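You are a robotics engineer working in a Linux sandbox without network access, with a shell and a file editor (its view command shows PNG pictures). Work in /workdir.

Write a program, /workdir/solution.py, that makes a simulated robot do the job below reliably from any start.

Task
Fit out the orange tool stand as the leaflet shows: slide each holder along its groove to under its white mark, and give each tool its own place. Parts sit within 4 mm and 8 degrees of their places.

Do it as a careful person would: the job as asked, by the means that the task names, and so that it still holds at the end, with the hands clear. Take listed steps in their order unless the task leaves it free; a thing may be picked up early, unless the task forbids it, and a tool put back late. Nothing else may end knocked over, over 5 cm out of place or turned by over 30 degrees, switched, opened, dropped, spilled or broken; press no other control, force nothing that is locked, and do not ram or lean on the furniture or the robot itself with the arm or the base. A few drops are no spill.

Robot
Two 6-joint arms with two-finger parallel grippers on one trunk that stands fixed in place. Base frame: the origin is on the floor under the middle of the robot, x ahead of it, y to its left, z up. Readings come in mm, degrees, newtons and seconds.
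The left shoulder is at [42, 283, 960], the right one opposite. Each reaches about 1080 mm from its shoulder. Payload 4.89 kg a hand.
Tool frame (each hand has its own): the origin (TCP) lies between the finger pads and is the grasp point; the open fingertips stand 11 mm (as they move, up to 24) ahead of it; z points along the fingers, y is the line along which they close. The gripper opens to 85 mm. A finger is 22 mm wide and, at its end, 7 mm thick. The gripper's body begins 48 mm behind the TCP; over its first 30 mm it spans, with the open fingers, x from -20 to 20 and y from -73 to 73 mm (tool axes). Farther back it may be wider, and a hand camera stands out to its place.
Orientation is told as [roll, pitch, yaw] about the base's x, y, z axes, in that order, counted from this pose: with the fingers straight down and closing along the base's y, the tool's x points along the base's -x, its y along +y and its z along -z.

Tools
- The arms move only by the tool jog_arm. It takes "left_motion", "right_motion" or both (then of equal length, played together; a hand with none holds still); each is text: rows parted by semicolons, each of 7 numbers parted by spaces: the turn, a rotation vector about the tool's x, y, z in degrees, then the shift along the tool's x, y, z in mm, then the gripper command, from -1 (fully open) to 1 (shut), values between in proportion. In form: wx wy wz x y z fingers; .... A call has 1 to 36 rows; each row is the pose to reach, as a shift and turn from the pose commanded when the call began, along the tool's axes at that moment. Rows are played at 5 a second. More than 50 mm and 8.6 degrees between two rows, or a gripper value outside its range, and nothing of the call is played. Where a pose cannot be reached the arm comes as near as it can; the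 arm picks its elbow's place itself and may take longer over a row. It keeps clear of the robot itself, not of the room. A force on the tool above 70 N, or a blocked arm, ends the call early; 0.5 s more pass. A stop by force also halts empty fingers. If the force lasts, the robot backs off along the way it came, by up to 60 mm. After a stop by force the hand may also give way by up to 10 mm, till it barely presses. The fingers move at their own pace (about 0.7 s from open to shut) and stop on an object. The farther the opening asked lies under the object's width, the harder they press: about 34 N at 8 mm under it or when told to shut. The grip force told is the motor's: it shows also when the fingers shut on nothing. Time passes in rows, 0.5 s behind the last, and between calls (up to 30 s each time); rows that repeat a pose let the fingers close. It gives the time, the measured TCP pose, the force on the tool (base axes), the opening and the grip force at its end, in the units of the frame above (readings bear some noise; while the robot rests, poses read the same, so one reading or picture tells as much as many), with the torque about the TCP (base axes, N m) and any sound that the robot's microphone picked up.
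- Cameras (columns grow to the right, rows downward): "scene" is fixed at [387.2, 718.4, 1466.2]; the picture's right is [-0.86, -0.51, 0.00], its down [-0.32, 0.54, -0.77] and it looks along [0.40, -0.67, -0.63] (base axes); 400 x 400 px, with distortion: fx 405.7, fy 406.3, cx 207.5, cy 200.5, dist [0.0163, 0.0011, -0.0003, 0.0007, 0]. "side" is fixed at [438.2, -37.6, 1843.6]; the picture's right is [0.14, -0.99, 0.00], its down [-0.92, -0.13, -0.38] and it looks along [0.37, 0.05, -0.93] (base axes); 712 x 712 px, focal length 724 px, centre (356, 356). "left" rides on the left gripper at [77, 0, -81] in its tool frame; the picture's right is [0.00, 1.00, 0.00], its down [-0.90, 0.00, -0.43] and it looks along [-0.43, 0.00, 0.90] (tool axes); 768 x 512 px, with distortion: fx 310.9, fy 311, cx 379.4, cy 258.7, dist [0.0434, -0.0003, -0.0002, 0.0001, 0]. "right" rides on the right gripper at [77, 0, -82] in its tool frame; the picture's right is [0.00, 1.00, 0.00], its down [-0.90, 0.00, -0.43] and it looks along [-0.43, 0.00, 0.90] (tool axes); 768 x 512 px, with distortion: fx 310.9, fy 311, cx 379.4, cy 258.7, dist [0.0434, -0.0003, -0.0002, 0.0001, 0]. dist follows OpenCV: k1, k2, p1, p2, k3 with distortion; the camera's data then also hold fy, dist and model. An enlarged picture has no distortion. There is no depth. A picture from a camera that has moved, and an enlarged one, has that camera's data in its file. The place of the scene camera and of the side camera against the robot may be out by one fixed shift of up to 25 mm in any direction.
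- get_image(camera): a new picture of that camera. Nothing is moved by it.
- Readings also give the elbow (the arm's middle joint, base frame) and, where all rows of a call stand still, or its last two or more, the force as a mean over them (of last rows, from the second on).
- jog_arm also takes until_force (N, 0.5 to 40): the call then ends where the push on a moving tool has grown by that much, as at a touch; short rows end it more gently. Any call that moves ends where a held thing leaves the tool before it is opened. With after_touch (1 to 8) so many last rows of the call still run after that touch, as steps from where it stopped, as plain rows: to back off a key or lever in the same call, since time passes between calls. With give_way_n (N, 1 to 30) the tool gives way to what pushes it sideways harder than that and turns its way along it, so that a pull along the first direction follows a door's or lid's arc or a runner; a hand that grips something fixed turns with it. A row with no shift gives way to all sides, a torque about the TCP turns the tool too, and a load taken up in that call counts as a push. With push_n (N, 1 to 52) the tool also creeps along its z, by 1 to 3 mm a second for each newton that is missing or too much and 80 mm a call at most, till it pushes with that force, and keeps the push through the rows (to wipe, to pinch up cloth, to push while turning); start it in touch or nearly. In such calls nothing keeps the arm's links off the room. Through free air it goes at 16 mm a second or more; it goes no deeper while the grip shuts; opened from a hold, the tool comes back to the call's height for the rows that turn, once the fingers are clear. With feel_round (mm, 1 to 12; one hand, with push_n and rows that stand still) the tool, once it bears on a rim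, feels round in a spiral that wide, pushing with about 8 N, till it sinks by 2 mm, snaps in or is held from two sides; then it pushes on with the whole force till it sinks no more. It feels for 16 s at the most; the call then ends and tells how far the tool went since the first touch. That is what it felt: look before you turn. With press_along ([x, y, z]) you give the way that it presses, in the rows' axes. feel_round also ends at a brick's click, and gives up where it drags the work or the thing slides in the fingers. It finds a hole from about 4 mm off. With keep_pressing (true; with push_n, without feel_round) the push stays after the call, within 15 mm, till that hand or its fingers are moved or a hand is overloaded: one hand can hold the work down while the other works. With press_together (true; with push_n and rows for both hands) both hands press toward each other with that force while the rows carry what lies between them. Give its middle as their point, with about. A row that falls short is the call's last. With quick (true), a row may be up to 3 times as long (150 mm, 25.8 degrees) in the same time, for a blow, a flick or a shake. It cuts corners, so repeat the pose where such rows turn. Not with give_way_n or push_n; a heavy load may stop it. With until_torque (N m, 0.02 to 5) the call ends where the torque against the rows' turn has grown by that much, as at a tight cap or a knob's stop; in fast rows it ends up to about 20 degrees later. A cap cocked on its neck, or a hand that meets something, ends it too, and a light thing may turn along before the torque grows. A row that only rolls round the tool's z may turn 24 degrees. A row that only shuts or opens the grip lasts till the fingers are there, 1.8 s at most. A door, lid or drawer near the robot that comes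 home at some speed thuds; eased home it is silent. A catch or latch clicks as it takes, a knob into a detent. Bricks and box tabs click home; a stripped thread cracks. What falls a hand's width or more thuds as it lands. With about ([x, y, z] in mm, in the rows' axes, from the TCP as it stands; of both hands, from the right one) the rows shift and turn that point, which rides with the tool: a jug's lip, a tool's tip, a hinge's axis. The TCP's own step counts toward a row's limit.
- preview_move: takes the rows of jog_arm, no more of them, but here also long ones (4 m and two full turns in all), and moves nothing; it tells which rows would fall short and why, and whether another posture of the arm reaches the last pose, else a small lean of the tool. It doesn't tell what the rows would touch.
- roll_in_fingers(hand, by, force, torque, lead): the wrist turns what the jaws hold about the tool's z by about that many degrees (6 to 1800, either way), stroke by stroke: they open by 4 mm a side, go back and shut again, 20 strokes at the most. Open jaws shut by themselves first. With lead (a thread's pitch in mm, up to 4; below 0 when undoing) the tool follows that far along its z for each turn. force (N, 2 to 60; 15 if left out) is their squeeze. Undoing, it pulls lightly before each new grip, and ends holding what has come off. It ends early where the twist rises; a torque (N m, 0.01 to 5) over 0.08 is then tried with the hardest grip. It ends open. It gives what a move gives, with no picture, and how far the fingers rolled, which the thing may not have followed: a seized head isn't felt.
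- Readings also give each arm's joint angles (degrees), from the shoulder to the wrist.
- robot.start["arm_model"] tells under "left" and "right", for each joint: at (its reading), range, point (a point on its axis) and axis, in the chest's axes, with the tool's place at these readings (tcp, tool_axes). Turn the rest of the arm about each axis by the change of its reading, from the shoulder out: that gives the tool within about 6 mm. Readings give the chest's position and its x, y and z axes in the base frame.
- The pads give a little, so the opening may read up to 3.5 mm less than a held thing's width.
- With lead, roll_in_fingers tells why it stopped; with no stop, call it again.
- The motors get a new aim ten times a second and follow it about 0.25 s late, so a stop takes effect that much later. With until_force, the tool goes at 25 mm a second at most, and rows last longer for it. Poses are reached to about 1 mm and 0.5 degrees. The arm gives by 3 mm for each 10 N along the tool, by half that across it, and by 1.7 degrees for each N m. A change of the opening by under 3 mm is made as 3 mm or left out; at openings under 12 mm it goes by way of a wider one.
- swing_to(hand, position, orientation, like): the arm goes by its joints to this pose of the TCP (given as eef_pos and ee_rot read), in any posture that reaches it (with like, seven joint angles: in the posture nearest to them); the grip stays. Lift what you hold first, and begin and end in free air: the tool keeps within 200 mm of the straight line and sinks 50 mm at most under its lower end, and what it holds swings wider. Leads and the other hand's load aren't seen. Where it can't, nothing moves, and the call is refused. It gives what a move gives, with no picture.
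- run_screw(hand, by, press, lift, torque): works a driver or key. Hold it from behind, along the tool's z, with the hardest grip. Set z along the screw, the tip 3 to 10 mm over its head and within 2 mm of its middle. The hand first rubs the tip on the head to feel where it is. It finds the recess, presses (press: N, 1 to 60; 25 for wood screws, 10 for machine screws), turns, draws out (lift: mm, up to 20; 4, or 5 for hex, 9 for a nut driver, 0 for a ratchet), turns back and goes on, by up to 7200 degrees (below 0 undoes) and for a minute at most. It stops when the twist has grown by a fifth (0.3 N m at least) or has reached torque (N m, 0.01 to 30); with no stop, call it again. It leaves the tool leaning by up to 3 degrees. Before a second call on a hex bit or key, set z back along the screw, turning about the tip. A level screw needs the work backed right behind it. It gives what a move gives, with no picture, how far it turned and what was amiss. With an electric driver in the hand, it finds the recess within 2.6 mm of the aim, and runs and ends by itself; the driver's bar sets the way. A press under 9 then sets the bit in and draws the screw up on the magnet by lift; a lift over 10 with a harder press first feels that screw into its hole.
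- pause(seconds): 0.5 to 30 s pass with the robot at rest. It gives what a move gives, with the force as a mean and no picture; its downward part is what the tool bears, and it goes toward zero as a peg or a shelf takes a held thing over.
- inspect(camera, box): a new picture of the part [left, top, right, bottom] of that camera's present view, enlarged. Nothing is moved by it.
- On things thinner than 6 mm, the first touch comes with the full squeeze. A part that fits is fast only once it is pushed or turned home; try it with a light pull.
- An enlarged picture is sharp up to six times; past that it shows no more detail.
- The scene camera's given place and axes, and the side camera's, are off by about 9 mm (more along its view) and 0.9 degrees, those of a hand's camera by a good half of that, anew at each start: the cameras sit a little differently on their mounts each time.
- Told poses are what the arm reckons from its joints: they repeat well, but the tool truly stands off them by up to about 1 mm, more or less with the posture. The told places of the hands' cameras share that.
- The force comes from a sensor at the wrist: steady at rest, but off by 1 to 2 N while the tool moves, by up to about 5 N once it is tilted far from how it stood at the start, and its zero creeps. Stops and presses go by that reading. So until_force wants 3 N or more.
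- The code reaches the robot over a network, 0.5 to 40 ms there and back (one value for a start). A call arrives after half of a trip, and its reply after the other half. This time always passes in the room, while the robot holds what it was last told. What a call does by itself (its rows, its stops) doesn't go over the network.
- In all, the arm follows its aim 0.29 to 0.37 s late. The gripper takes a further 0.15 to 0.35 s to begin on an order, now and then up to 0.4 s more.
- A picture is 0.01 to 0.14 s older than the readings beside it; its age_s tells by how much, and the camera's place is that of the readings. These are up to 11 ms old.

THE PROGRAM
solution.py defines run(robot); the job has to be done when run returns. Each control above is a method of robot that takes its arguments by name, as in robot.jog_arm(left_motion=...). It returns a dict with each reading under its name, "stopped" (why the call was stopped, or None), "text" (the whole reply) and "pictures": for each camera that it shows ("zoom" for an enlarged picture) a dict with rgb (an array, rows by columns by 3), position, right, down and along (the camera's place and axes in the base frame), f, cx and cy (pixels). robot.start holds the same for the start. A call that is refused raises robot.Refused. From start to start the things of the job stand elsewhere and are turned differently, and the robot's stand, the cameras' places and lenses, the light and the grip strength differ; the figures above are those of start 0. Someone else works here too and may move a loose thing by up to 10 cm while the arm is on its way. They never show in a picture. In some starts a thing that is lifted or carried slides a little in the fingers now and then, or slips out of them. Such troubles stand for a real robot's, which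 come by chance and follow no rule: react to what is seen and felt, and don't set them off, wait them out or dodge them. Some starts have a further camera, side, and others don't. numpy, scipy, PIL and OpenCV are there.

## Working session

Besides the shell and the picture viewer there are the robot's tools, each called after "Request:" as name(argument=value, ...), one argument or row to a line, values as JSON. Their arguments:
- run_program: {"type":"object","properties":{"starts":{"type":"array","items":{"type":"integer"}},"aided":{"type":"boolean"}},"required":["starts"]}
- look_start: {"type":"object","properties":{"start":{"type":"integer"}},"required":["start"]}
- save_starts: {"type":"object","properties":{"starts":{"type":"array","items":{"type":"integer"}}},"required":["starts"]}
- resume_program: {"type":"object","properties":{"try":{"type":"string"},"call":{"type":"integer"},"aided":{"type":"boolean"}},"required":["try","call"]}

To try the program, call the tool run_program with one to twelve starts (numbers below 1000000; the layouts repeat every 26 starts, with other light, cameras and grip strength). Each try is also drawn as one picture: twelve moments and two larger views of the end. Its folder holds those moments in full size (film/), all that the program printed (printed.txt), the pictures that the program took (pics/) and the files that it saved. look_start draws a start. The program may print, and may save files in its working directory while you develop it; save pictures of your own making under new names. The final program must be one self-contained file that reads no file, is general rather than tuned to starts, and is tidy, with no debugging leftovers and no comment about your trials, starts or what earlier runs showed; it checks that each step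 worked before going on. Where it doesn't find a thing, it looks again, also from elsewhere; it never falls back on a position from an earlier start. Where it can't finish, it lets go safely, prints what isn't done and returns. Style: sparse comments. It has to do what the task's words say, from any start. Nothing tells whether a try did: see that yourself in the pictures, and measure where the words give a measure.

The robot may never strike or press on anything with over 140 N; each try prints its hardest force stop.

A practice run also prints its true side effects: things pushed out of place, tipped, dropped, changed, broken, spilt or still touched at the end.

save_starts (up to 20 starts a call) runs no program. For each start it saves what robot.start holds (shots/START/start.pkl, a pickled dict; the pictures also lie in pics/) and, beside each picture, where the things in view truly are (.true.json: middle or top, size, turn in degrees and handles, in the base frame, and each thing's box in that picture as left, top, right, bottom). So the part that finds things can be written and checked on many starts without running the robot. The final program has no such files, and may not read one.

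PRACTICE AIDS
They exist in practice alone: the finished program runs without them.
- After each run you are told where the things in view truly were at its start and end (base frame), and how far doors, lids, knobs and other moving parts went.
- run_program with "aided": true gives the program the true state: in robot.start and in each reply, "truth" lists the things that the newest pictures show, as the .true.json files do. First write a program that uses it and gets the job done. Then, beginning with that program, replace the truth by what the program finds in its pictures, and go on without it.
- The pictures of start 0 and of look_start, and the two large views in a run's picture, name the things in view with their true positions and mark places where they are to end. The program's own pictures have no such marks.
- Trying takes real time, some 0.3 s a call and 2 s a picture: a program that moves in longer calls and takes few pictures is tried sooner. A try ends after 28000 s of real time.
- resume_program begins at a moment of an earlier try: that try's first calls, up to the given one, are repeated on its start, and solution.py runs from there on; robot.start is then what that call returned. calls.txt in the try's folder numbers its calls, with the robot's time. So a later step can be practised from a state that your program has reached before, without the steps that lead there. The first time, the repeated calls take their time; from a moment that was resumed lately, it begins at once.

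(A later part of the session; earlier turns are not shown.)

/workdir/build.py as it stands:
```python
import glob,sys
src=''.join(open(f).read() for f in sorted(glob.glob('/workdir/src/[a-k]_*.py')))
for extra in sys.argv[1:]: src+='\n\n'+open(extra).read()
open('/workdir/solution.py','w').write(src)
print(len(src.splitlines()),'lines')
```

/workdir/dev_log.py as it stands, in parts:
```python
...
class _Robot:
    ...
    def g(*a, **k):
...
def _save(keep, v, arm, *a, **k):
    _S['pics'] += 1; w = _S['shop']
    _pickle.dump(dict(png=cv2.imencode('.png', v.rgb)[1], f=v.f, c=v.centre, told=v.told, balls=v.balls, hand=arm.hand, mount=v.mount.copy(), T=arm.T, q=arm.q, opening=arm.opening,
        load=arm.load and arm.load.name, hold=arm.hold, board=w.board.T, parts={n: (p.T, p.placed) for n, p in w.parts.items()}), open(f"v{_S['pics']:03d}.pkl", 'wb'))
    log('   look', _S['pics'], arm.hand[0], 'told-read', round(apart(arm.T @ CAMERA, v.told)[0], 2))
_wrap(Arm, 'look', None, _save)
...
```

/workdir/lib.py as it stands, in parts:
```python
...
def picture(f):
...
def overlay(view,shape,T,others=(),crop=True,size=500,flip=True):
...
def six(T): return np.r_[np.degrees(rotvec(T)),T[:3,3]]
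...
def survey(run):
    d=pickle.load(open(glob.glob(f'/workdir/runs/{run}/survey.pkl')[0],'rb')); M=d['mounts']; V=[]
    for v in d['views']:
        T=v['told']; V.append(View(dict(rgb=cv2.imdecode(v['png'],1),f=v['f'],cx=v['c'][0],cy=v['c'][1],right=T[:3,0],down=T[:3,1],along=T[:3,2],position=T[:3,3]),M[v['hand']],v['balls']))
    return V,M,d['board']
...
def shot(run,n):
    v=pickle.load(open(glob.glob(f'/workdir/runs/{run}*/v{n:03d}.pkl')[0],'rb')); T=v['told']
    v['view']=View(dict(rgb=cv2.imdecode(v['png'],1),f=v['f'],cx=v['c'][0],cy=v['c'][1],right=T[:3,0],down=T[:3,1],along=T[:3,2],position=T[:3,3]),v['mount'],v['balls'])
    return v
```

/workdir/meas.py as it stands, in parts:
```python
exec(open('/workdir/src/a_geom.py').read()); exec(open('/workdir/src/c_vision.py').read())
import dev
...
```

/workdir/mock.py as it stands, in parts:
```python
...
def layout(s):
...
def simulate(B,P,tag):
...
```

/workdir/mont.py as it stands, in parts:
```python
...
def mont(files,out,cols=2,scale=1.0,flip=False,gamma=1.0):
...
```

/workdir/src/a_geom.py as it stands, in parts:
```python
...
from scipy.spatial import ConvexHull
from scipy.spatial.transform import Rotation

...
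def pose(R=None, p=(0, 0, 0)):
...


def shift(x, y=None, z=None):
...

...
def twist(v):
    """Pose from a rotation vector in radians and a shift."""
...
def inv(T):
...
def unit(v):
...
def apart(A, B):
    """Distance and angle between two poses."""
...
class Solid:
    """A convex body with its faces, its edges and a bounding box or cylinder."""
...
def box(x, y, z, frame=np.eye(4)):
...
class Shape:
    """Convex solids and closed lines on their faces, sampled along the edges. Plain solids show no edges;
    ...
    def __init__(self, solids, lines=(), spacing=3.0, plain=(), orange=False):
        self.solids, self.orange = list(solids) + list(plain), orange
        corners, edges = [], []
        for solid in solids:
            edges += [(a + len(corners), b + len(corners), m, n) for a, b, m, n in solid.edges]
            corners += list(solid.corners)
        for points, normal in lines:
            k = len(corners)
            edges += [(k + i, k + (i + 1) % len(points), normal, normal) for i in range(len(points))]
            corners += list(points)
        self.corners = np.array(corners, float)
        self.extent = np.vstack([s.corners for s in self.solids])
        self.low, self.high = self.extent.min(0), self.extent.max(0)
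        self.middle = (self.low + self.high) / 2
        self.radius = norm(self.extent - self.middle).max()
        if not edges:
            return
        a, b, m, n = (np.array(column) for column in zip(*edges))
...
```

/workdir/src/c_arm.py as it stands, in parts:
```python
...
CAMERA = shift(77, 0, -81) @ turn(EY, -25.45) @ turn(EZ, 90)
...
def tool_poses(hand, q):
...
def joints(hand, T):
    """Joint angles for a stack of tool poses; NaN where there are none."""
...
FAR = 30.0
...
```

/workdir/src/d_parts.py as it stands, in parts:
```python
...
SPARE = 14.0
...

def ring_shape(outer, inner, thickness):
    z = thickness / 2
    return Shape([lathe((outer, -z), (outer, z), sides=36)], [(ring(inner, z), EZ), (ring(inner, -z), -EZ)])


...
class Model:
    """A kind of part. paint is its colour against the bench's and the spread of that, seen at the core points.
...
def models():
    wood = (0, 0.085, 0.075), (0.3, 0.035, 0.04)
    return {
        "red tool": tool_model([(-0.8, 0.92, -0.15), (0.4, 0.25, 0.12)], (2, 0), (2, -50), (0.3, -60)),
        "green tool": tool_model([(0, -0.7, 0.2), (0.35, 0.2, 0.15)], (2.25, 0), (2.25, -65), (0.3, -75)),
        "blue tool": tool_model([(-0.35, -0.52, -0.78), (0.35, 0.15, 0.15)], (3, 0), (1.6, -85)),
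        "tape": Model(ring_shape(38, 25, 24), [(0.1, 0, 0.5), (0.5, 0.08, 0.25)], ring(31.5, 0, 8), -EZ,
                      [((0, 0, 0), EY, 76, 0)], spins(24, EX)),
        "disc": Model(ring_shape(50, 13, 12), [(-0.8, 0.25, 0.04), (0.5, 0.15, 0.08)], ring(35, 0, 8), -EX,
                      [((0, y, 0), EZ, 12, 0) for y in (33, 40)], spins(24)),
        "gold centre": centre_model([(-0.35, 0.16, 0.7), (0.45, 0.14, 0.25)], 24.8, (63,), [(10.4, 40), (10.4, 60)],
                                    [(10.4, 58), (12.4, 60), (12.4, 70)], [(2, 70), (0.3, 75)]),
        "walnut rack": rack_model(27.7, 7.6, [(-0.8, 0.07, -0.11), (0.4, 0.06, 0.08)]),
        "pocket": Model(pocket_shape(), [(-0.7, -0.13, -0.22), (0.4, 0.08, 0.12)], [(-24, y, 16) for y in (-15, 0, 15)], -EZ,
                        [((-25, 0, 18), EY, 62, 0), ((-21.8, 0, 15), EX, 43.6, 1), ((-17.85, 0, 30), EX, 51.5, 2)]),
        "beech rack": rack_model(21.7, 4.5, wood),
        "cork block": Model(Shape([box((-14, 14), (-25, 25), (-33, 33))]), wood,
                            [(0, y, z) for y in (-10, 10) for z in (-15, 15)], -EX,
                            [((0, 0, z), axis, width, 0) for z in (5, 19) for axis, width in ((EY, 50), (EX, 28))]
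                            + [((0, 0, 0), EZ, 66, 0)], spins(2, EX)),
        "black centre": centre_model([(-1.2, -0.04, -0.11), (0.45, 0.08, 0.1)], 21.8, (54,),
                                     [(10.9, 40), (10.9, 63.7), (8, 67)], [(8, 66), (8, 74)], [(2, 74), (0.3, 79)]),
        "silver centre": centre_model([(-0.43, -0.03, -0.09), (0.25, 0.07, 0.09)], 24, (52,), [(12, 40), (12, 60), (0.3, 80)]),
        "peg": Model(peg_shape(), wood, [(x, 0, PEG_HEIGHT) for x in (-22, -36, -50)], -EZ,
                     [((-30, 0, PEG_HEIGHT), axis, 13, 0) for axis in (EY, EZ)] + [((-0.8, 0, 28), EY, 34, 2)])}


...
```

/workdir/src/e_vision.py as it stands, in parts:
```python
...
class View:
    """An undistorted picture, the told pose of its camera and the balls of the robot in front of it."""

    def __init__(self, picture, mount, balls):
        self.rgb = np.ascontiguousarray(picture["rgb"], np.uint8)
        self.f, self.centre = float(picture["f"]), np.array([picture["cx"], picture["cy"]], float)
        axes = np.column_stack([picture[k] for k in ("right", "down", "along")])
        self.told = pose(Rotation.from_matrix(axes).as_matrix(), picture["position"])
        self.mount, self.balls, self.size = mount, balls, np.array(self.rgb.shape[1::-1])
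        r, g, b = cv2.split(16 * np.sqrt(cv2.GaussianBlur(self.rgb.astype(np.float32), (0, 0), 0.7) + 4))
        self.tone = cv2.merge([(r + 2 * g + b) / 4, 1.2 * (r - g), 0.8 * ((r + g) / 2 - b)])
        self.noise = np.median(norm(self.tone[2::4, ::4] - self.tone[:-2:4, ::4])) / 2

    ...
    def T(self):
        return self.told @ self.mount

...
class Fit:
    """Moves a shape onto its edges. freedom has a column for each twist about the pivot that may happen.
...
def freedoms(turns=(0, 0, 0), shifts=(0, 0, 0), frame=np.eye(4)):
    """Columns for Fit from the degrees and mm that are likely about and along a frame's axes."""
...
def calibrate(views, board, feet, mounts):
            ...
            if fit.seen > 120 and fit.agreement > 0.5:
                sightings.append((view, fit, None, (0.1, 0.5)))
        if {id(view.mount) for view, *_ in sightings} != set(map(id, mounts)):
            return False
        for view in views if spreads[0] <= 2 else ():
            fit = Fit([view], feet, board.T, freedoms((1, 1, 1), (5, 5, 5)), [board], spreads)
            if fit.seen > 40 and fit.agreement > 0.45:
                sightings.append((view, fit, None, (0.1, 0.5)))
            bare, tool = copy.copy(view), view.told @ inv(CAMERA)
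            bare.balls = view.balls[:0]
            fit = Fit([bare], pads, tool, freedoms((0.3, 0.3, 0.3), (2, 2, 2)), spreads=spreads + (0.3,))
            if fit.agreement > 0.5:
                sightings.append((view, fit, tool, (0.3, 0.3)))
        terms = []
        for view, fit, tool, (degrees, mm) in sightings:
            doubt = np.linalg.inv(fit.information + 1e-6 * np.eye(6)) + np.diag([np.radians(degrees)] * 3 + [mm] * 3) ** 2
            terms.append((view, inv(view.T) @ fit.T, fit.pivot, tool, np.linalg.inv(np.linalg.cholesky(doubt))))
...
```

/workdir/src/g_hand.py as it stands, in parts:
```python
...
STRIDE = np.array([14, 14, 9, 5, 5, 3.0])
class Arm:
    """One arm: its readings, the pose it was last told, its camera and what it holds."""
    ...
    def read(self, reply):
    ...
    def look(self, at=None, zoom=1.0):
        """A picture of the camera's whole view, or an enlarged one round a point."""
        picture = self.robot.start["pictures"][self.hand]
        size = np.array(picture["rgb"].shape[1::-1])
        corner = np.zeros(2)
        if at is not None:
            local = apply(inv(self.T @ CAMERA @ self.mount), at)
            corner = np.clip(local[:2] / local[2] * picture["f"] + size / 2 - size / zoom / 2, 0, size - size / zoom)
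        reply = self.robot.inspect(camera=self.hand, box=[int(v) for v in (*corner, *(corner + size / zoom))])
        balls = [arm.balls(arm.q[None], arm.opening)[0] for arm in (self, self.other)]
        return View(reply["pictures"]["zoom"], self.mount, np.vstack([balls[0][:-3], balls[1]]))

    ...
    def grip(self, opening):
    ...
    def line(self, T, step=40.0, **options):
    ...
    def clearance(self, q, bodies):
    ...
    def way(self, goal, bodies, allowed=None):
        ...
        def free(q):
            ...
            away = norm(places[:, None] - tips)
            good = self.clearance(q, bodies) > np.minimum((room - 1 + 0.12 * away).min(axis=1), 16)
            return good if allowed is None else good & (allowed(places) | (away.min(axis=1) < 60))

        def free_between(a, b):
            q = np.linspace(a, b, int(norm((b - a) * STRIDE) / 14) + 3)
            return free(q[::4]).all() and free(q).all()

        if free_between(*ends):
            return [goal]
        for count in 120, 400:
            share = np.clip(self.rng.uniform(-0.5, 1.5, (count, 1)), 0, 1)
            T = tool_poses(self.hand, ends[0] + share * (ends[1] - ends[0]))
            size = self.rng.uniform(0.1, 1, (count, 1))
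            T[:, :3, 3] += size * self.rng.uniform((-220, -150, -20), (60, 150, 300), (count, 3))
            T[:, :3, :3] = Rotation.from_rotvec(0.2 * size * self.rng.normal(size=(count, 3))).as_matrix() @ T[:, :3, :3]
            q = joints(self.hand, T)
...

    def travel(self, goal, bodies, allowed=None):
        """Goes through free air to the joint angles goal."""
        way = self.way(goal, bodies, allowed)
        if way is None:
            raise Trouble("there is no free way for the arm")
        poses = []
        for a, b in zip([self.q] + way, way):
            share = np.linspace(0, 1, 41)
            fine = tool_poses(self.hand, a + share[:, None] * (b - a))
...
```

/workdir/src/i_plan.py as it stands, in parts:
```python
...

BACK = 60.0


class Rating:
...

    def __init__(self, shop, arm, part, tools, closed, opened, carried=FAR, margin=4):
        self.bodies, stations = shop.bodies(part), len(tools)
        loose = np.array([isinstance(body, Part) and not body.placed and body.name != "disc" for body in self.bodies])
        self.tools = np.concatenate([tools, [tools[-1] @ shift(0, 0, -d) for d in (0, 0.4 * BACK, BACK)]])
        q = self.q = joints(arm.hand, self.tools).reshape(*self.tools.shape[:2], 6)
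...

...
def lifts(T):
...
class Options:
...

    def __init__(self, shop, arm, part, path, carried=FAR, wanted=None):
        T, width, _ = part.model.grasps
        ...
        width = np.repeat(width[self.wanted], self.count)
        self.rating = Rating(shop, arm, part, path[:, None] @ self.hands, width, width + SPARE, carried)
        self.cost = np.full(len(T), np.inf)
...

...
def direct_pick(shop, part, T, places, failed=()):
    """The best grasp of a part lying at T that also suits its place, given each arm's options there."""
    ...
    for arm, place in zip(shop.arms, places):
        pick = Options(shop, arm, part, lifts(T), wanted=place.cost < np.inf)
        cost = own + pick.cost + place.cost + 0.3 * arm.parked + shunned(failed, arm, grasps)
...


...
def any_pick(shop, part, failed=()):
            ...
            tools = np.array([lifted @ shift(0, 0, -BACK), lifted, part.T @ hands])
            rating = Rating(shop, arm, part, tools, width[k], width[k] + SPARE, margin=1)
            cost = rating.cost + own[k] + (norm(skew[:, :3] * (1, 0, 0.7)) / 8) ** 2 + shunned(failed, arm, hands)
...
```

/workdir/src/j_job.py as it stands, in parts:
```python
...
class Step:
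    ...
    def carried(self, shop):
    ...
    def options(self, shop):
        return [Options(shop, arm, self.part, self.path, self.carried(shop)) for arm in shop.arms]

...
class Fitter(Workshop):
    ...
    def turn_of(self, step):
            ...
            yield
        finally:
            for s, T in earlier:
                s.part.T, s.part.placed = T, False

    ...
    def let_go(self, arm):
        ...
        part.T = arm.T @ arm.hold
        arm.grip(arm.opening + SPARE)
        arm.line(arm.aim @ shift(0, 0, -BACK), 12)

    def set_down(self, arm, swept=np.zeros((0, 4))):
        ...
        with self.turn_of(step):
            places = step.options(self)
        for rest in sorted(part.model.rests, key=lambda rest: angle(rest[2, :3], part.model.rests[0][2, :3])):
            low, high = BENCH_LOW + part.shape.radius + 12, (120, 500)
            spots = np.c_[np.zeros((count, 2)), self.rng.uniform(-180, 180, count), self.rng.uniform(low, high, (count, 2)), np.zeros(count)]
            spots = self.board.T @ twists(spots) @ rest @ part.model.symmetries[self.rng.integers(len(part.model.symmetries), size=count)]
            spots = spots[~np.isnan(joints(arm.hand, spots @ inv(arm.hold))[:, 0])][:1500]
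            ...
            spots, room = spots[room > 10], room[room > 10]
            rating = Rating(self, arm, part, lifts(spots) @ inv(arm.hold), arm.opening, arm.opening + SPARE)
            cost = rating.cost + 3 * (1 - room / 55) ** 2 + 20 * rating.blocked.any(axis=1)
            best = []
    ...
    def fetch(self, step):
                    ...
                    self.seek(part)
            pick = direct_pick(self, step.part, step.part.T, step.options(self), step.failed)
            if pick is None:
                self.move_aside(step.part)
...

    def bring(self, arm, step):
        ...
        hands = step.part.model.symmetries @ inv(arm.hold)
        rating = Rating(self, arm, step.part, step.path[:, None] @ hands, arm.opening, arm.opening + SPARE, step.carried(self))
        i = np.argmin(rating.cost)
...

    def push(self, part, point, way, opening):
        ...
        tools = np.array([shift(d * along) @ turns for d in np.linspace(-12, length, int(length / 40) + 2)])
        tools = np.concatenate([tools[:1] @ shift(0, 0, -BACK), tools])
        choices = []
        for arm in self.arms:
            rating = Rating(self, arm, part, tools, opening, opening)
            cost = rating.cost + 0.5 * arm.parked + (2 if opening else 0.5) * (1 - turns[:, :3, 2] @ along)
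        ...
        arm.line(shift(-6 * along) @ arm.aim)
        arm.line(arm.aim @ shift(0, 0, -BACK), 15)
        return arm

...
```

```bash
cd /workdir && python3 - <<'E'
s=open('src/e_vision.py').read()
s=s.replace('''    """An undistorted picture, the told pose of its camera and the balls of the robot in front of it."""

    def __init__(self, picture, mount, balls):''','''    """An undistorted picture, the tool's pose, the error of the camera's seat and the robot's balls before it."""

    def __init__(self, picture, tool, mount, balls):''')
s=s.replace('''        axes = np.column_stack([picture[k] for k in ("right", "down", "along")])
        self.told = pose(Rotation.from_matrix(axes).as_matrix(), picture["position"])
        self.mount, self.balls, self.size = mount, balls, np.array(self.rgb.shape[1::-1])
''','''        self.tool, self.mount, self.balls, self.size = tool, mount, balls, np.array(self.rgb.shape[1::-1])
''')
s=s.replace("return self.told @ self.mount","return self.tool @ CAMERA @ self.mount")
s=s.replace("bare, tool = copy.copy(view), view.told @ inv(CAMERA)","bare, tool = copy.copy(view), view.tool")
open('src/e_vision.py','w').write(s)
s=open('src/g_hand.py').read()
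s=s.replace('View(reply["pictures"]["zoom"], self.mount,','View(reply["pictures"]["zoom"], self.T, self.mount,')
open('src/g_hand.py','w').write(s)
s=open('lib.py').read()
s=s.replace("position=T[:3,3]),M[v['hand']]","position=T[:3,3]),T@inv(CAMERA),M[v['hand']]").replace("position=T[:3,3]),v['mount']","position=T[:3,3]),v['T'],v['mount']").replace("'rb')); T=v['told']\n    v['view']","'rb')); T=v['T']\n    v['view']")
open('lib.py','w').write(s)
s=open('dev_log.py').read()
s=s.replace("told=v.told, ","").replace(", 'told-read', round(apart(arm.T @ CAMERA, v.told)[0], 2))",")")
open('dev_log.py','w').write(s)
s=open('src/d_parts.py').read()
s=s.replace('''def ring_shape(''','''def cork_shape(radius=2.0):
    inner = np.array([14, 25, 33]) - radius
    signs = np.array(list(itertools.product((-1, 1), repeat=3)))
    bulge = unit(np.array([p for p in itertools.product((0, 0.45, 1), repeat=3) if max(p) == 1]))
    body = Solid(np.vstack([sign * (inner + radius * bulge) for sign in signs]))
    ridges = [(np.array([a, b]) * inner + radius * unit(a + b), unit(a + b))
              for a, b in itertools.combinations(signs, 2) if a @ b == 1]
    return Shape([body], ridges)


def ring_shape(''')
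s=s.replace('Model(Shape([box((-14, 14), (-25, 25), (-33, 33))]), wood,','Model(cork_shape(), wood,')
open('src/d_parts.py','w').write(s)
s=open('src/a_geom.py').read()
s=s.replace("for i in range(len(points))]\n            corners","for i in range(len(points) - (len(points) == 2))]\n            corners")
open('src/a_geom.py','w').write(s)
E
python3 -c "
exec(open('/workdir/lib.py').read())
a=shot('012',13);b=shot('012',14)
for v in (a,b): v['view'].mount=twist(np.r_[np.radians([-0.34,0.44,0.18]),-1.98,-0.65,8.57])
for r in (1,1.5,2,2.5,3):
  sh=cork_shape(r)
  Ta=a['parts']['cork block'][0].copy(); Ta[2,3]=754
  f=Fit([a['view']],sh,Ta,freedoms((.5,.5,3),(3,3,.4)))
  Tb=b['T']@b['hold']; g=Fit([b['view']],sh,Tb,freedoms((1.5,6,1.5),(4,.7,4),b['T']),(),(2.5,1,.5,.3))
  print(r,len(sh.points),len(sh.solids[0].planes),f.agreement,g.agreement,f.T[:3,3],six(inv(b['T'])@g.T@inv(b['hold'])))
  if r==2: mont([overlay(a['view'],sh,f.T,size=600),overlay(b['view'],sh,g.T,size=600)],'/tmp/m.png',3)
"
cat > t11.py <<'E'
exec(open('/workdir/mock.py').read().split("if __name__")[0])
_w=Arm.way
def way(self,goal,bodies,allowed=None):
    t=time.time(); r=_w(self,goal,bodies,allowed)
    if r is None:
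        ends=np.array([self.q,goal]); sys.stdout.write(f'NOWAY {self.hand} {ends} {self.clearance(ends,bodies)} {tool_poses(self.hand,ends)[:,:3,3]} {tool_poses(self.hand,ends)[:,:3,2]} {time.time()-t}\n')
    return r
Arm.way=way
for s in map(int,sys.argv[1:]): simulate(*layout(s),s)
E
export OMP_NUM_THREADS=1 OPENBLAS_NUM_THREADS=1; python3 t11.py 0 1 4 5 9 10 & python3 t11.py 2 3 6 8 11 12; wait
```

```text
1 1464 246 0.6686537717609422 0.7379764836979831 [ 841.92 -244.17  752.76] [-0.46  1.78 -0.06 -3.41 -0.21 -1.76]
1.5 1440 246 0.691214512735045 0.7301832754296018 [ 841.89 -243.85  752.93] [-0.41  1.79 -0.06 -2.87 -0.2  -2.32]
2 1416 246 0.7199256017423981 0.7257647212819509 [ 841.88 -243.8   753.21] [-0.35  1.79 -0.11 -2.3  -0.2  -2.88]
2.5 1392 246 0.7293253978833579 0.7177929666452377 [ 841.89 -244.21  753.63] [-0.17  1.65 -0.14 -1.75 -0.14 -3.3 ]
3 1368 246 0.7370908340428765 0.7213062418639501 [ 841.9  -244.64  754.06] [-0.44  0.82  0.01 -1.22 -0.15 -3.06]
NOWAY left [[  26.91   51.35   65.94  133.21  102.92 -141.9 ]
 [ -13.88   64.     45.54  127.88   80.31  153.08]] [30. 30.] [[773.91 -31.95 846.38]
 [996.42 471.43 820.3 ]] [[ 0.34  0.08 -0.94]
 [ 0.34 -0.09 -0.94]] 12.025104761123657
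NOWAY left [[  26.91   51.35   65.94  133.21  102.92 -141.9 ]
 [ -12.35   64.6    44.46  128.02   98.39 -156.98]] [30.   16.78] [[773.91 -31.95 846.38]
 [986.43 521.87 820.3 ]] [[ 0.34  0.08 -0.94]
 [ 0.28  0.21 -0.94]] 8.86012887954712
2 34s sim68 calls34 pocket:r0 >[-222 -103] black:r1 >[-163 -395] inner:l2 !!there is no free way for the arm  LEFT ['red tool', 'green tool', 'blue tool', 'tape', 'disc', 'gold centre', 'walnut rack', 'pocket', 'beech rack', 'cork block', 'black centre', 'silver centre', 'inner peg', 'outer peg']
NOWAY right [[ 13.93  45.46  85.77 160.5   96.92  12.13]
 [-17.65  55.16  80.09 170.26  59.7  144.24]] [30. 30.] [[ 813.53 -125.    838.98]
 [ 925.33 -426.62  810.68]] [[ 0.5  -0.   -0.87]
 [ 0.63  0.33 -0.71]] 8.59048342704773
NOWAY right [[ -15.31   58.37   71.73  166.19   61.06  -33.57]
 [  14.42   47.79   87.29  179.16  100.14 -169.69]] [30.    6.85] [[ 962.83 -406.79  818.26]
 [ 840.29 -125.    866.41]] [[ 0.63  0.33 -0.71]
 [ 0.71 -0.   -0.71]] 7.769802093505859
0 52s sim579 calls281 cork:r1 >[ 114 -391] outer:l2 >[-210 -101] pocket:r4 cork:r1 !!there is no free way for the arm cork:r3 !!there is no free way for the arm >[-213 -218] cork:l2 walnut:l1 pushl gold:l2 black:l4 silver:l5 beech:l1 >[-203  365] beech:l2 pushl blue:l2 green:l3 red:l3 inner:r4 outer:r3 tape:r2 disc:r2 pushr  LEFT []
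NOWAY right [[-18.36  67.99  45.89 130.64  47.6  114.06]
 [ 12.54  57.78  66.17 168.26  98.83   8.94]] [30.    6.85] [[1007.55 -421.3   818.26]
 [ 940.29 -125.    866.41]] [[ 0.41  0.57 -0.71]
 [ 0.71  0.   -0.71]] 7.628382682800293
1 114s sim1321 calls672 cork:r1 >[  49 -394] pocket:r4 cork:r1 !!there is no free way for the arm >[-222 -156] cork:r1 walnut:l2 pushl gold:l2 black:l4 !!the silver centre is out of reach !!the silver centre is out of reach !!the silver centre is out of reach !!the silver centre is out of reach !!the silver centre is out of reach beech:l2 >[-185  392] beech:l1 >[-191  380] beech:l1 >[-182  364] beech:l1 >[-194  319] beech:l1 >[-190  337] beech:l1 >[-192  294] beech:l1 >[-196  357] beech:l1 >[-205  298] !!there is no way to take the beech rack to its place beech:l1 >[-208  341] beech:l1 >[-196  368] beech:l1 >[-205  269] beech:r1 >[-205 -157] beech:r1 >[-209 -198] beech:l1 >[-199  388] beech:l1 >[-211  290] beech:r1 >[-200 -173] !!there is no way to take the beech rack to its place beech:r1 >[-212  262] beech:l1 >[-207  283] beech:l1 >[-199  316] beech:l1 >[-205  284] beech:l1 >[-186  370] beech:l1 >[-175  357] beech:l1 >[-202  351] beech:l1 >[-180  385] !!there is no way to take the beech rack to its place beech:l1 >[-190  362] beech:l1 >[-206  293] beech:l1 >[-206  283] beech:l1 >[-204  324] beech:l1 >[-207  303] beech:l1 >[-173  370] beech:l1 >[-213  291] beech:l1 >[-211  371] !!there is no way to take the beech rack to its place beech:l1 >[-199  358] beech:l1 >[-194  368] beech:l1 >[-209  327] beech:l1 >[-206 -186] beech:l1 >[-188  375] beech:l1 >[-195  346] beech:l1 >[-200  378] beech:l1 >[-206  326] !!there is no way to take the beech rack to its place inner:r4 outer:r4 tape:r2 disc:r4 pushr  LEFT ['red tool', 'green tool', 'blue tool',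 'beech rack', 'silver centre']
NOWAY left [[-11.4   67.32  35.68 127.04  71.5  -35.43]
 [ 14.56  47.56  62.6  139.36  97.22  12.68]] [30.  12.6] [[1041.67  402.9   866.88]
 [ 891.55   97.    950.83]] [[ 0.44 -0.23 -0.87]
 [ 0.5  -0.   -0.87]] 6.264086484909058
NOWAY left [[-11.4   67.32  35.68 127.04  71.5  -35.43]
 [ 22.7   47.18  74.57 141.83  67.24 -46.62]] [30. 30.] [[1041.67  402.9   866.88]
 [ 724.58 -104.78  867.38]] [[ 0.44 -0.23 -0.87]
 [ 0.14 -0.48 -0.87]] 7.280688524246216
4 32s sim168 calls82 pocket:r2 >[-221 -187] cork:r1 >[-136 -266] pocket:r4 cork:r2 walnut:l2 pushl gold:l2 !!there is no free way for the arm  LEFT ['red tool', 'green tool', 'blue tool', 'tape', 'disc', 'gold centre', 'beech rack', 'black centre', 'silver centre', 'inner peg', 'outer peg']Traceback (most recent call last):
  File "/workdir/src/j_job.py", line 382, in fit_out
    self.do(step)
    ~~~~~~~^^^^^^
  File "/workdir/src/j_job.py", line 357, in do
    arm = self.fetch(step)
  File "/workdir/src/j_job.py", line 275, in fetch
    self.move_aside(pick.blockers[0], pick.swept)
    ~~~~~~~~~~~~~~~^^^^^^^^^^^^^^^^^^^^^^^^^^^^^^
  File "/workdir/src/j_job.py", line 254, in move_aside
    self.set_down(pick.arm, swept)
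    ~~~~~~~~~~~~~^^^^^^^^^^^^^^^^^
  File "<string>", line 40, in set_down
  File "/workdir/src/j_job.py", line 237, in set_down
    self.go(arm, rating.q[0, i])
    ~~~~~~~^^^^^^^^^^^^^^^^^^^^^
  File "/workdir/src/h_shop.py", line 34, in go
    arm.travel(q, self.bodies(arm.load), over_bench if arm.load else None)
    ~~~~~~~~~~^^^^^^^^^^^^^^^^^^^^^^^^^^^^^^^^^^^^^^^^^^^^^^^^^^^^^^^^^^^^
  File "/workdir/src/g_hand.py", line 156, in travel
    raise Trouble("there is no free way for the arm")
Trouble: there is no free way for the arm

During handling of the above exception, another exception occurred:

Traceback (most recent call last):
  File "/workdir/t11.py", line 9, in <module>
    for s in map(int,sys.argv[1:]): simulate(*layout(s),s)
                                    ~~~~~~~~^^^^^^^^^^^^^^
  File "<string>", line 48, in simulate
  File "/workdir/src/j_job.py", line 386, in fit_out
    self.recover(trouble)
    ~~~~~~~~~~~~^^^^^^^^^
  File "/workdir/src/j_job.py", line 369, in recover
    self.set_down(arm)
    ~~~~~~~~~~~~~^^^^^
  File "<string>", line 40, in set_down
  File "/workdir/src/j_job.py", line 237, in set_down
    self.go(arm, rating.q[0, i])
    ~~~~~~~^^^^^^^^^^^^^^^^^^^^^
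  File "/workdir/src/h_shop.py", line 34, in go
    arm.travel(q, self.bodies(arm.load), over_bench if arm.load else None)
    ~~~~~~~~~~^^^^^^^^^^^^^^^^^^^^^^^^^^^^^^^^^^^^^^^^^^^^^^^^^^^^^^^^^^^^
  File "/workdir/src/g_hand.py", line 156, in travel
    raise Trouble("there is no free way for the arm")
Trouble: there is no free way for the arm
Traceback (most recent call last):
  File "/workdir/src/j_job.py", line 382, in fit_out
    self.do(step)
    ~~~~~~~^^^^^^
  File "/workdir/src/j_job.py", line 358, in do
    self.bring(arm, step)
    ~~~~~~~~~~^^^^^^^^^^^
  File "/workdir/src/j_job.py", line 289, in bring
    self.go(arm, rating.q[0, i])
    ~~~~~~~^^^^^^^^^^^^^^^^^^^^^
  File "/workdir/src/h_shop.py", line 34, in go
    arm.travel(q, self.bodies(arm.load), over_bench if arm.load else None)
    ~~~~~~~~~~^^^^^^^^^^^^^^^^^^^^^^^^^^^^^^^^^^^^^^^^^^^^^^^^^^^^^^^^^^^^
  File "/workdir/src/g_hand.py", line 156, in travel
    raise Trouble("there is no free way for the arm")
Trouble: there is no free way for the arm

During handling of the above exception, another exception occurred:

Traceback (most recent call last):
  File "/workdir/t11.py", line 9, in <module>
    for s in map(int,sys.argv[1:]): simulate(*layout(s),s)
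                                    ~~~~~~~~^^^^^^^^^^^^^^
  File "<string>", line 48, in simulate
  File "/workdir/src/j_job.py", line 386, in fit_out
    self.recover(trouble)
    ~~~~~~~~~~~~^^^^^^^^^
  File "/workdir/src/j_job.py", line 369, in recover
    self.set_down(arm)
    ~~~~~~~~~~~~~^^^^^
  File "<string>", line 40, in set_down
  File "/workdir/src/j_job.py", line 237, in set_down
    self.go(arm, rating.q[0, i])
    ~~~~~~~^^^^^^^^^^^^^^^^^^^^^
  File "/workdir/src/h_shop.py", line 34, in go
    arm.travel(q, self.bodies(arm.load), over_bench if arm.load else None)
    ~~~~~~~~~~^^^^^^^^^^^^^^^^^^^^^^^^^^^^^^^^^^^^^^^^^^^^^^^^^^^^^^^^^^^^
  File "/workdir/src/g_hand.py", line 156, in travel
    raise Trouble("there is no free way for the arm")
Trouble: there is no free way for the arm
```

View /tmp/m.png

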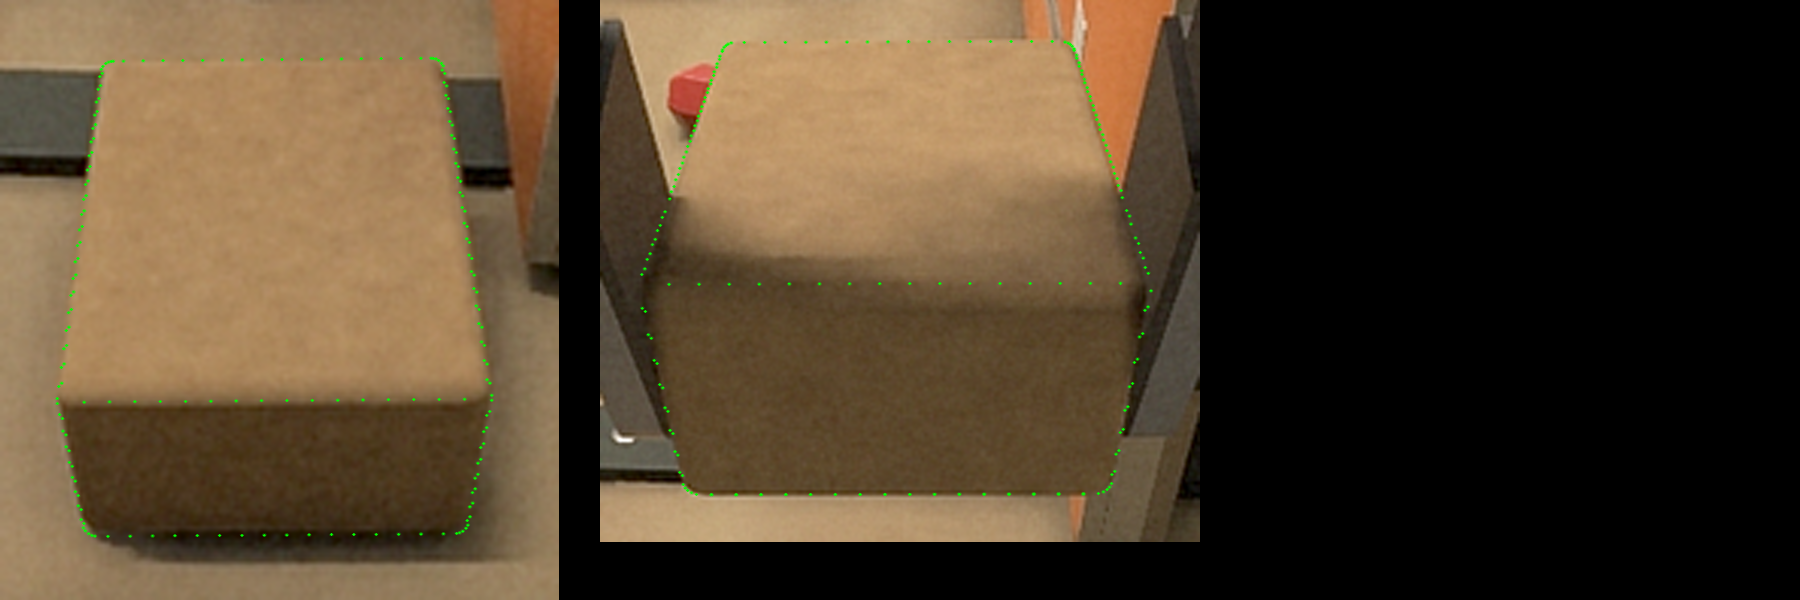

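```bash
cd /workdir && python3 - <<'E'
s=open('src/d_parts.py').read()
s=s.replace("def cork_shape(radius=2.0):","def cork_shape(radius=3.0):")
open('src/d_parts.py','w').write(s)

s=open('src/g_hand.py').read()
a=s.index("        if free_between(*ends):")
b=s.index("    def travel(")
s=s[:a]+'''        def shortened(nodes):
            way, i = [], 0
            while i < len(nodes) - 1:
                i = next(j for j in range(len(nodes) - 1, i, -1) if j == i + 1 or free_between(nodes[i], nodes[j]))
                way.append(nodes[i])
            return way

        if free_between(*ends):
            return [goal]
        nodes, known = ends, {}
        for count in 400, 800, 1600:
            share = np.clip(self.rng.uniform(-0.3, 1.3, (count, 1)), 0, 1)
            T = tool_poses(self.hand, ends[0] + share * (ends[1] - ends[0]))
            size = self.rng.uniform(0.05, 1, (count, 1))
            T[:, :3, 3] += size * self.rng.uniform((-350, -200, -40), (60, 200, 300), (count, 3))
            T[:, :3, :3] = Rotation.from_rotvec(0.2 * size * self.rng.normal(size=(count, 3))).as_matrix() @ T[:, :3, :3]
            q = joints(self.hand, T)
            q = q[~np.isnan(q[:, 0])]
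            nodes = np.vstack([nodes, q[free(q)]])
            length = cdist(nodes * STRIDE, nodes * STRIDE)
            cost = (length + 20) ** 2 * (length <= np.sort(length, axis=1)[:, min(40, len(nodes) - 1), None])
            for _ in range(150):
                for (i, j), good in known.items():
                    if not good:
                        cost[i, j] = cost[j, i] = 0
                before, path = dijkstra(cost, False, 0, return_predecessors=True)[1], [1]
                while path[-1] > 0:
                    path.append(before[path[-1]])
                if path[-1] < 0:
                    break
                edges = list(zip(path, path[1:]))
                known.update({(i, j): free_between(nodes[i], nodes[j]) for i, j in edges if (i, j) not in known})
                if all(known[edge] for edge in edges):
                    return shortened(nodes[path[::-1]])
        return None

'''+s[b:]
open('src/g_hand.py','w').write(s)
s=open('src/a_geom.py').read()
s=s.replace("from scipy.spatial.transform","from scipy.spatial.distance import cdist\nfrom scipy.spatial.transform")
open('src/a_geom.py','w').write(s)

s=open('src/i_plan.py').read()
s=s.replace("BACK = 60.0\n","BACK, CLEAR = 60.0, 32.0\n")
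s=s.replace("carried=FAR, margin=4):","back, carried=FAR, margin=4):")
s=s.replace("for d in (0, 0.4 * BACK, BACK)]])","for d in (0, 0.4 * back, back)]])")
s=s.replace("def __init__(self, shop, arm, part, path, carried=FAR, wanted=None):","def __init__(self, shop, arm, part, path, back, carried=FAR, wanted=None):")
s=s.replace("width, width + SPARE, carried)","width, width + SPARE, back, carried)")
s=s.replace("lifts(T), wanted=","lifts(T), BACK, wanted=")
s=s.replace("width[k] + SPARE, margin=1)","width[k] + SPARE, BACK, margin=1)")
open('src/i_plan.py','w').write(s)
s=open('src/j_job.py').read()
s=s.replace("self.part, self.path, self.carried(shop))","self.part, self.path, CLEAR, self.carried(shop))")
s=s.replace("""        arm.grip(arm.opening + SPARE)
        arm.line(arm.aim @ shift(0, 0, -BACK), 12)""","""        arm.grip(arm.opening + SPARE)
        arm.line(arm.aim @ shift(0, 0, -CLEAR), 10)""")
s=s.replace("arm.opening, arm.opening + SPARE)\n","arm.opening, arm.opening + SPARE, CLEAR)\n")
s=s.replace("arm.opening + SPARE, step.carried(self))","arm.opening + SPARE, CLEAR, step.carried(self))")
s=s.replace("tools[:1] @ shift(0, 0, -BACK)","tools[:1] @ shift(0, 0, -CLEAR)").replace("tools, opening, opening)","tools, opening, opening, CLEAR)")
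s=s.replace("""        arm.line(arm.aim @ shift(0, 0, -BACK), 15)
        return arm""","""        arm.line(arm.aim @ shift(0, 0, -CLEAR), 15)
        return arm""")
s=s.replace("""            pick = direct_pick(self, step.part, step.part.T, step.options(self), step.failed)
""","""            places = step.options(self)
            if min(place.cost.min() for place in places) == np.inf:
                break
            pick = direct_pick(self, step.part, step.part.T, places, step.failed)
""")
open('src/j_job.py','w').write(s)
s=open('mock.py').read()
s=s.replace("    finally:\n","    except Trouble as e: w.out.append('CRASH '+str(e))\n    finally:\n")
open('mock.py','w').write(s)
E
export OMP_NUM_THREADS=1 OPENBLAS_NUM_THREADS=1; python3 t11.py 0 1 4 5 9 10 | cut -c1-900 & python3 t11.py 2 3 6 8 11 12 | cut -c1-900; wait
```

```text
2 28s sim562 calls265 pocket:r0 >[-222 -103] black:l1 >[109 410] inner:l2 >[ 56 373] pocket:l4 cork:l1 walnut:l1 pushl gold:l2 black:l4 silver:l5 beech:l2 pushl blue:l1 green:l2 red:l2 inner:l3 outer:l3 tape:l2 disc:l2 pushl  LEFT []
3 16s sim488 calls238 pocket:r3 >[-217 -249] pocket:r5 cork:r3 walnut:l2 pushl gold:l2 black:l4 silver:l5 beech:l2 pushl blue:l1 green:l2 red:l2 inner:r4 outer:r4 tape:r2 disc:r2 pushr  LEFT []
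6 23s sim524 calls251 tape:r1 >[-218 -393] pocket:r5 cork:r2 walnut:r1 >[-183 -257] walnut:l2 pushl gold:l2 black:l4 silver:l6 beech:l2 pushl blue:l1 green:l3 red:l2 inner:r4 outer:r3 tape:r2 disc:r2 pushr  LEFT []
8 31s sim587 calls277 pocket:l3 >[-213 -261] cork:r1 >[-214 -390] pocket:r4 cork:r1 walnut:l2 pushl gold:l2 black:l3 >[-229  255] black:l4 silver:l5 beech:l2 pushl blue:l1 green:l2 inner:l1 >[-229  179] red:l2 inner:r3 outer:r3 tape:r2 disc:r2 pushr  LEFT []
11 22s sim569 calls268 cork:r1 >[-194  -67] outer:r2 >[  51 -390] pocket:r5 cork:r1 walnut:l2 pushl gold:r7 black:r4 silver:r5 beech:l2 >[-204  358] beech:l2 pushl blue:l1 green:l2 red:l2 inner:r3 outer:r3 tape:r2 disc:r2 pushr  LEFT []
12 18s sim510 calls250 pocket:r1 >[-202 -389] cork:r1 >[-224 -105] pocket:r4 cork:r1 walnut:l2 pushl gold:l2 black:l4 silver:l5 beech:l2 pushl blue:l1 green:l3 red:l3 inner:r4 outer:r4 tape:r2 disc:r2 pushr  LEFT []
0 25s sim553 calls268 cork:r1 >[ 114 -391] outer:l2 >[-222  -69] pocket:r4 cork:r1 walnut:l2 pushl gold:l2 black:l4 silver:l5 beech:l1 >[-196  360] beech:l2 pushl blue:l1 green:l3 red:l3 inner:r4 outer:r3 tape:r2 disc:r2 pushr  LEFT []
1 20s sim451 calls223 cork:r1 >[  82 -396] pocket:r4 cork:r2 walnut:l2 pushl gold:l2 black:l4 !!the silver centre is out of reach !!the silver centre is out of reach !!the silver centre is out of reach !!the silver centre is out of reach !!the silver centre is out of reach beech:l4 pushl blue:l2 green:l2 red:l3 inner:r4 outer:r4 tape:r2 disc:r3 pushr  LEFT ['silver centre']
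4 19s sim513 calls253 pocket:r2 >[-198 -158] cork:r1 >[-157 -247] pocket:r4 cork:r1 walnut:l2 pushl gold:l2 black:l4 silver:l5 beech:l2 pushl blue:l3 green:l3 red:l3 inner:r4 outer:r4 tape:r2 disc:r3 pushr  LEFT []
5 40s sim559 calls264 pocket:r1 >[-220 -397] inner:l2 >[-227  240] pocket:r4 cork:r2 walnut:l2 >[-193  -66] walnut:l1 pushl gold:r3 >[-196 -336] gold:r2 black:l4 !!no silver centre !!no silver centre !!no silver centre !!no silver centre !!no silver centre beech:l2 pushl blue:l2 green:l3 red:l2 inner:l3 outer:r4 tape:r3 disc:r3 pushr  LEFT ['silver centre']
9 32s sim474 calls226 cork:r1 >[-223  -35] pocket:r4 cork:r1 walnut:l3 pushl gold:l2 black:l4 !!the silver centre is out of reach !!the silver centre is out of reach !!the silver centre is out of reach !!the silver centre is out of reach !!the silver centre is out of reach beech:l4 pushl blue:l4 green:l2 red:l2 inner:r4 outer:r3 tape:r2 disc:r2 pushr  LEFT ['silver centre']
10 22s sim543 calls256 cork:r1 >[  82 -396] pocket:r4 cork:r2 walnut:l3 >[-205 -147] walnut:l1 pushl gold:l2 black:l4 silver:l5 beech:l2 pushl blue:l3 green:l2 red:l2 inner:r3 outer:r3 tape:r2 disc:r2 pushr  LEFT []
```

```bash
cd /workdir && python3 build.py dev_log.py && git add -A >/dev/null && git commit -qm "job layer"
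```

```text
1880 linesbash: git: command not found
```

Request:
run_program(
  starts=[0],
)

```text
start 0: the program ran to its end; ended at 1728 s after 1028 calls; force stops 0; side effects: none; picture: runs/013_start0/film.png
truly, at the start (base frame, mm): beech tool rack middle [761.0, 350.0, 766.0], turned -112.0 degrees; walnut centre rack middle [638.0, 399.0, 766.0], turned 64.0 degrees; slatwall peg middle [663.0, 14.0, 763.0], turned -104.0 degrees; slatwall peg middle [796.0, -136.0, 763.0], turned -85.0 degrees; black slatwall pocket middle [702.0, -225.0, 766.0], turned -130.0 degrees; red bradawl middle [812.0, -36.0, 751.0], turned -111.0 degrees; green scriber middle [733.0, 207.0, 751.0], turned -90.0 degrees; blue file middle [739.0, 140.0, 751.0], turned -95.0 degrees; silver cone centre middle [685.0, 251.0, 780.0], turned 176.0 degrees; black cup centre middle [904.0, 299.0, 779.0], turned 125.0 degrees; gold ring centre middle [770.0, 451.0, 777.0], turned 123.0 degrees; small sanding disc middle [783.0, -365.0, 795.0], turned -90.0 degrees; yellow tape roll middle [656.0, -357.0, 752.0], turned 137.0 degrees; small cork block middle [842.0, -244.0, 754.0], turned 3.0 degrees
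truly, at the end (base frame, mm): beech tool rack middle [859.0, 161.0, 933.0], turned -90.0 degrees; walnut centre rack middle [859.0, 77.0, 855.0], turned -90.0 degrees; slatwall peg middle [850.0, -178.0, 933.0], turned -90.0 degrees; slatwall peg middle [850.0, -74.0, 933.0], turned -90.0 degrees; black slatwall pocket middle [859.0, -136.0, 777.0], turned -90.0 degrees; red bradawl middle [850.0, 198.0, 936.0], turned 90.0 degrees; green scriber middle [851.0, 161.0, 929.0], turned 89.0 degrees; blue file middle [850.0, 122.0, 924.0], turned 151.0 degrees; silver cone centre middle [851.0, 76.0, 857.0], turned -178.0 degrees; black cup centre middle [676.0, -197.0, 779.0], turned -11.0 degrees; gold ring centre middle [855.0, -45.0, 750.0], turned 167.0 degrees; small sanding disc middle [786.0, -365.0, 796.0], turned -90.0 degrees; yellow tape roll middle [858.0, -179.0, 903.0], turned -90.0 degrees; small cork block middle [855.0, -139.0, 789.0], turned -90.0 degrees
the fingers missed the inner peg
the cork block is 5 mm and 5 degrees off its place
the cork block is 5 mm and 2 degrees off its place
the cork block is 5 mm and 3 degrees off its place
the cork block is 5 mm and 3 degrees off its place
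the cork block is 4 mm and 4 degrees off its place
the gold centre is not on the stand
the gold centre is out of reach
the gold centre is out of reach
the gold centre is out of reach
the gold centre is out of reach
the black centre does not go in
the disc has moved
the black centre left the fingers
the black centre does not go in
the disc has moved
the silver centre does not go in
the silver centre is 6 mm and 1 degrees off its place
the silver centre is 4 mm and 2 degrees off its place
the silver centre is 6 mm and 2 degrees off its place
the silver centre is 7 mm and 2 degrees off its place
the beech rack does not enter its groove
the beech rack is 4 mm and 3 degrees off its place
the inner peg does not enter its groove
the disc is gone
the disc is gone
the disc has moved
the disc is gone
the disc is gone
```

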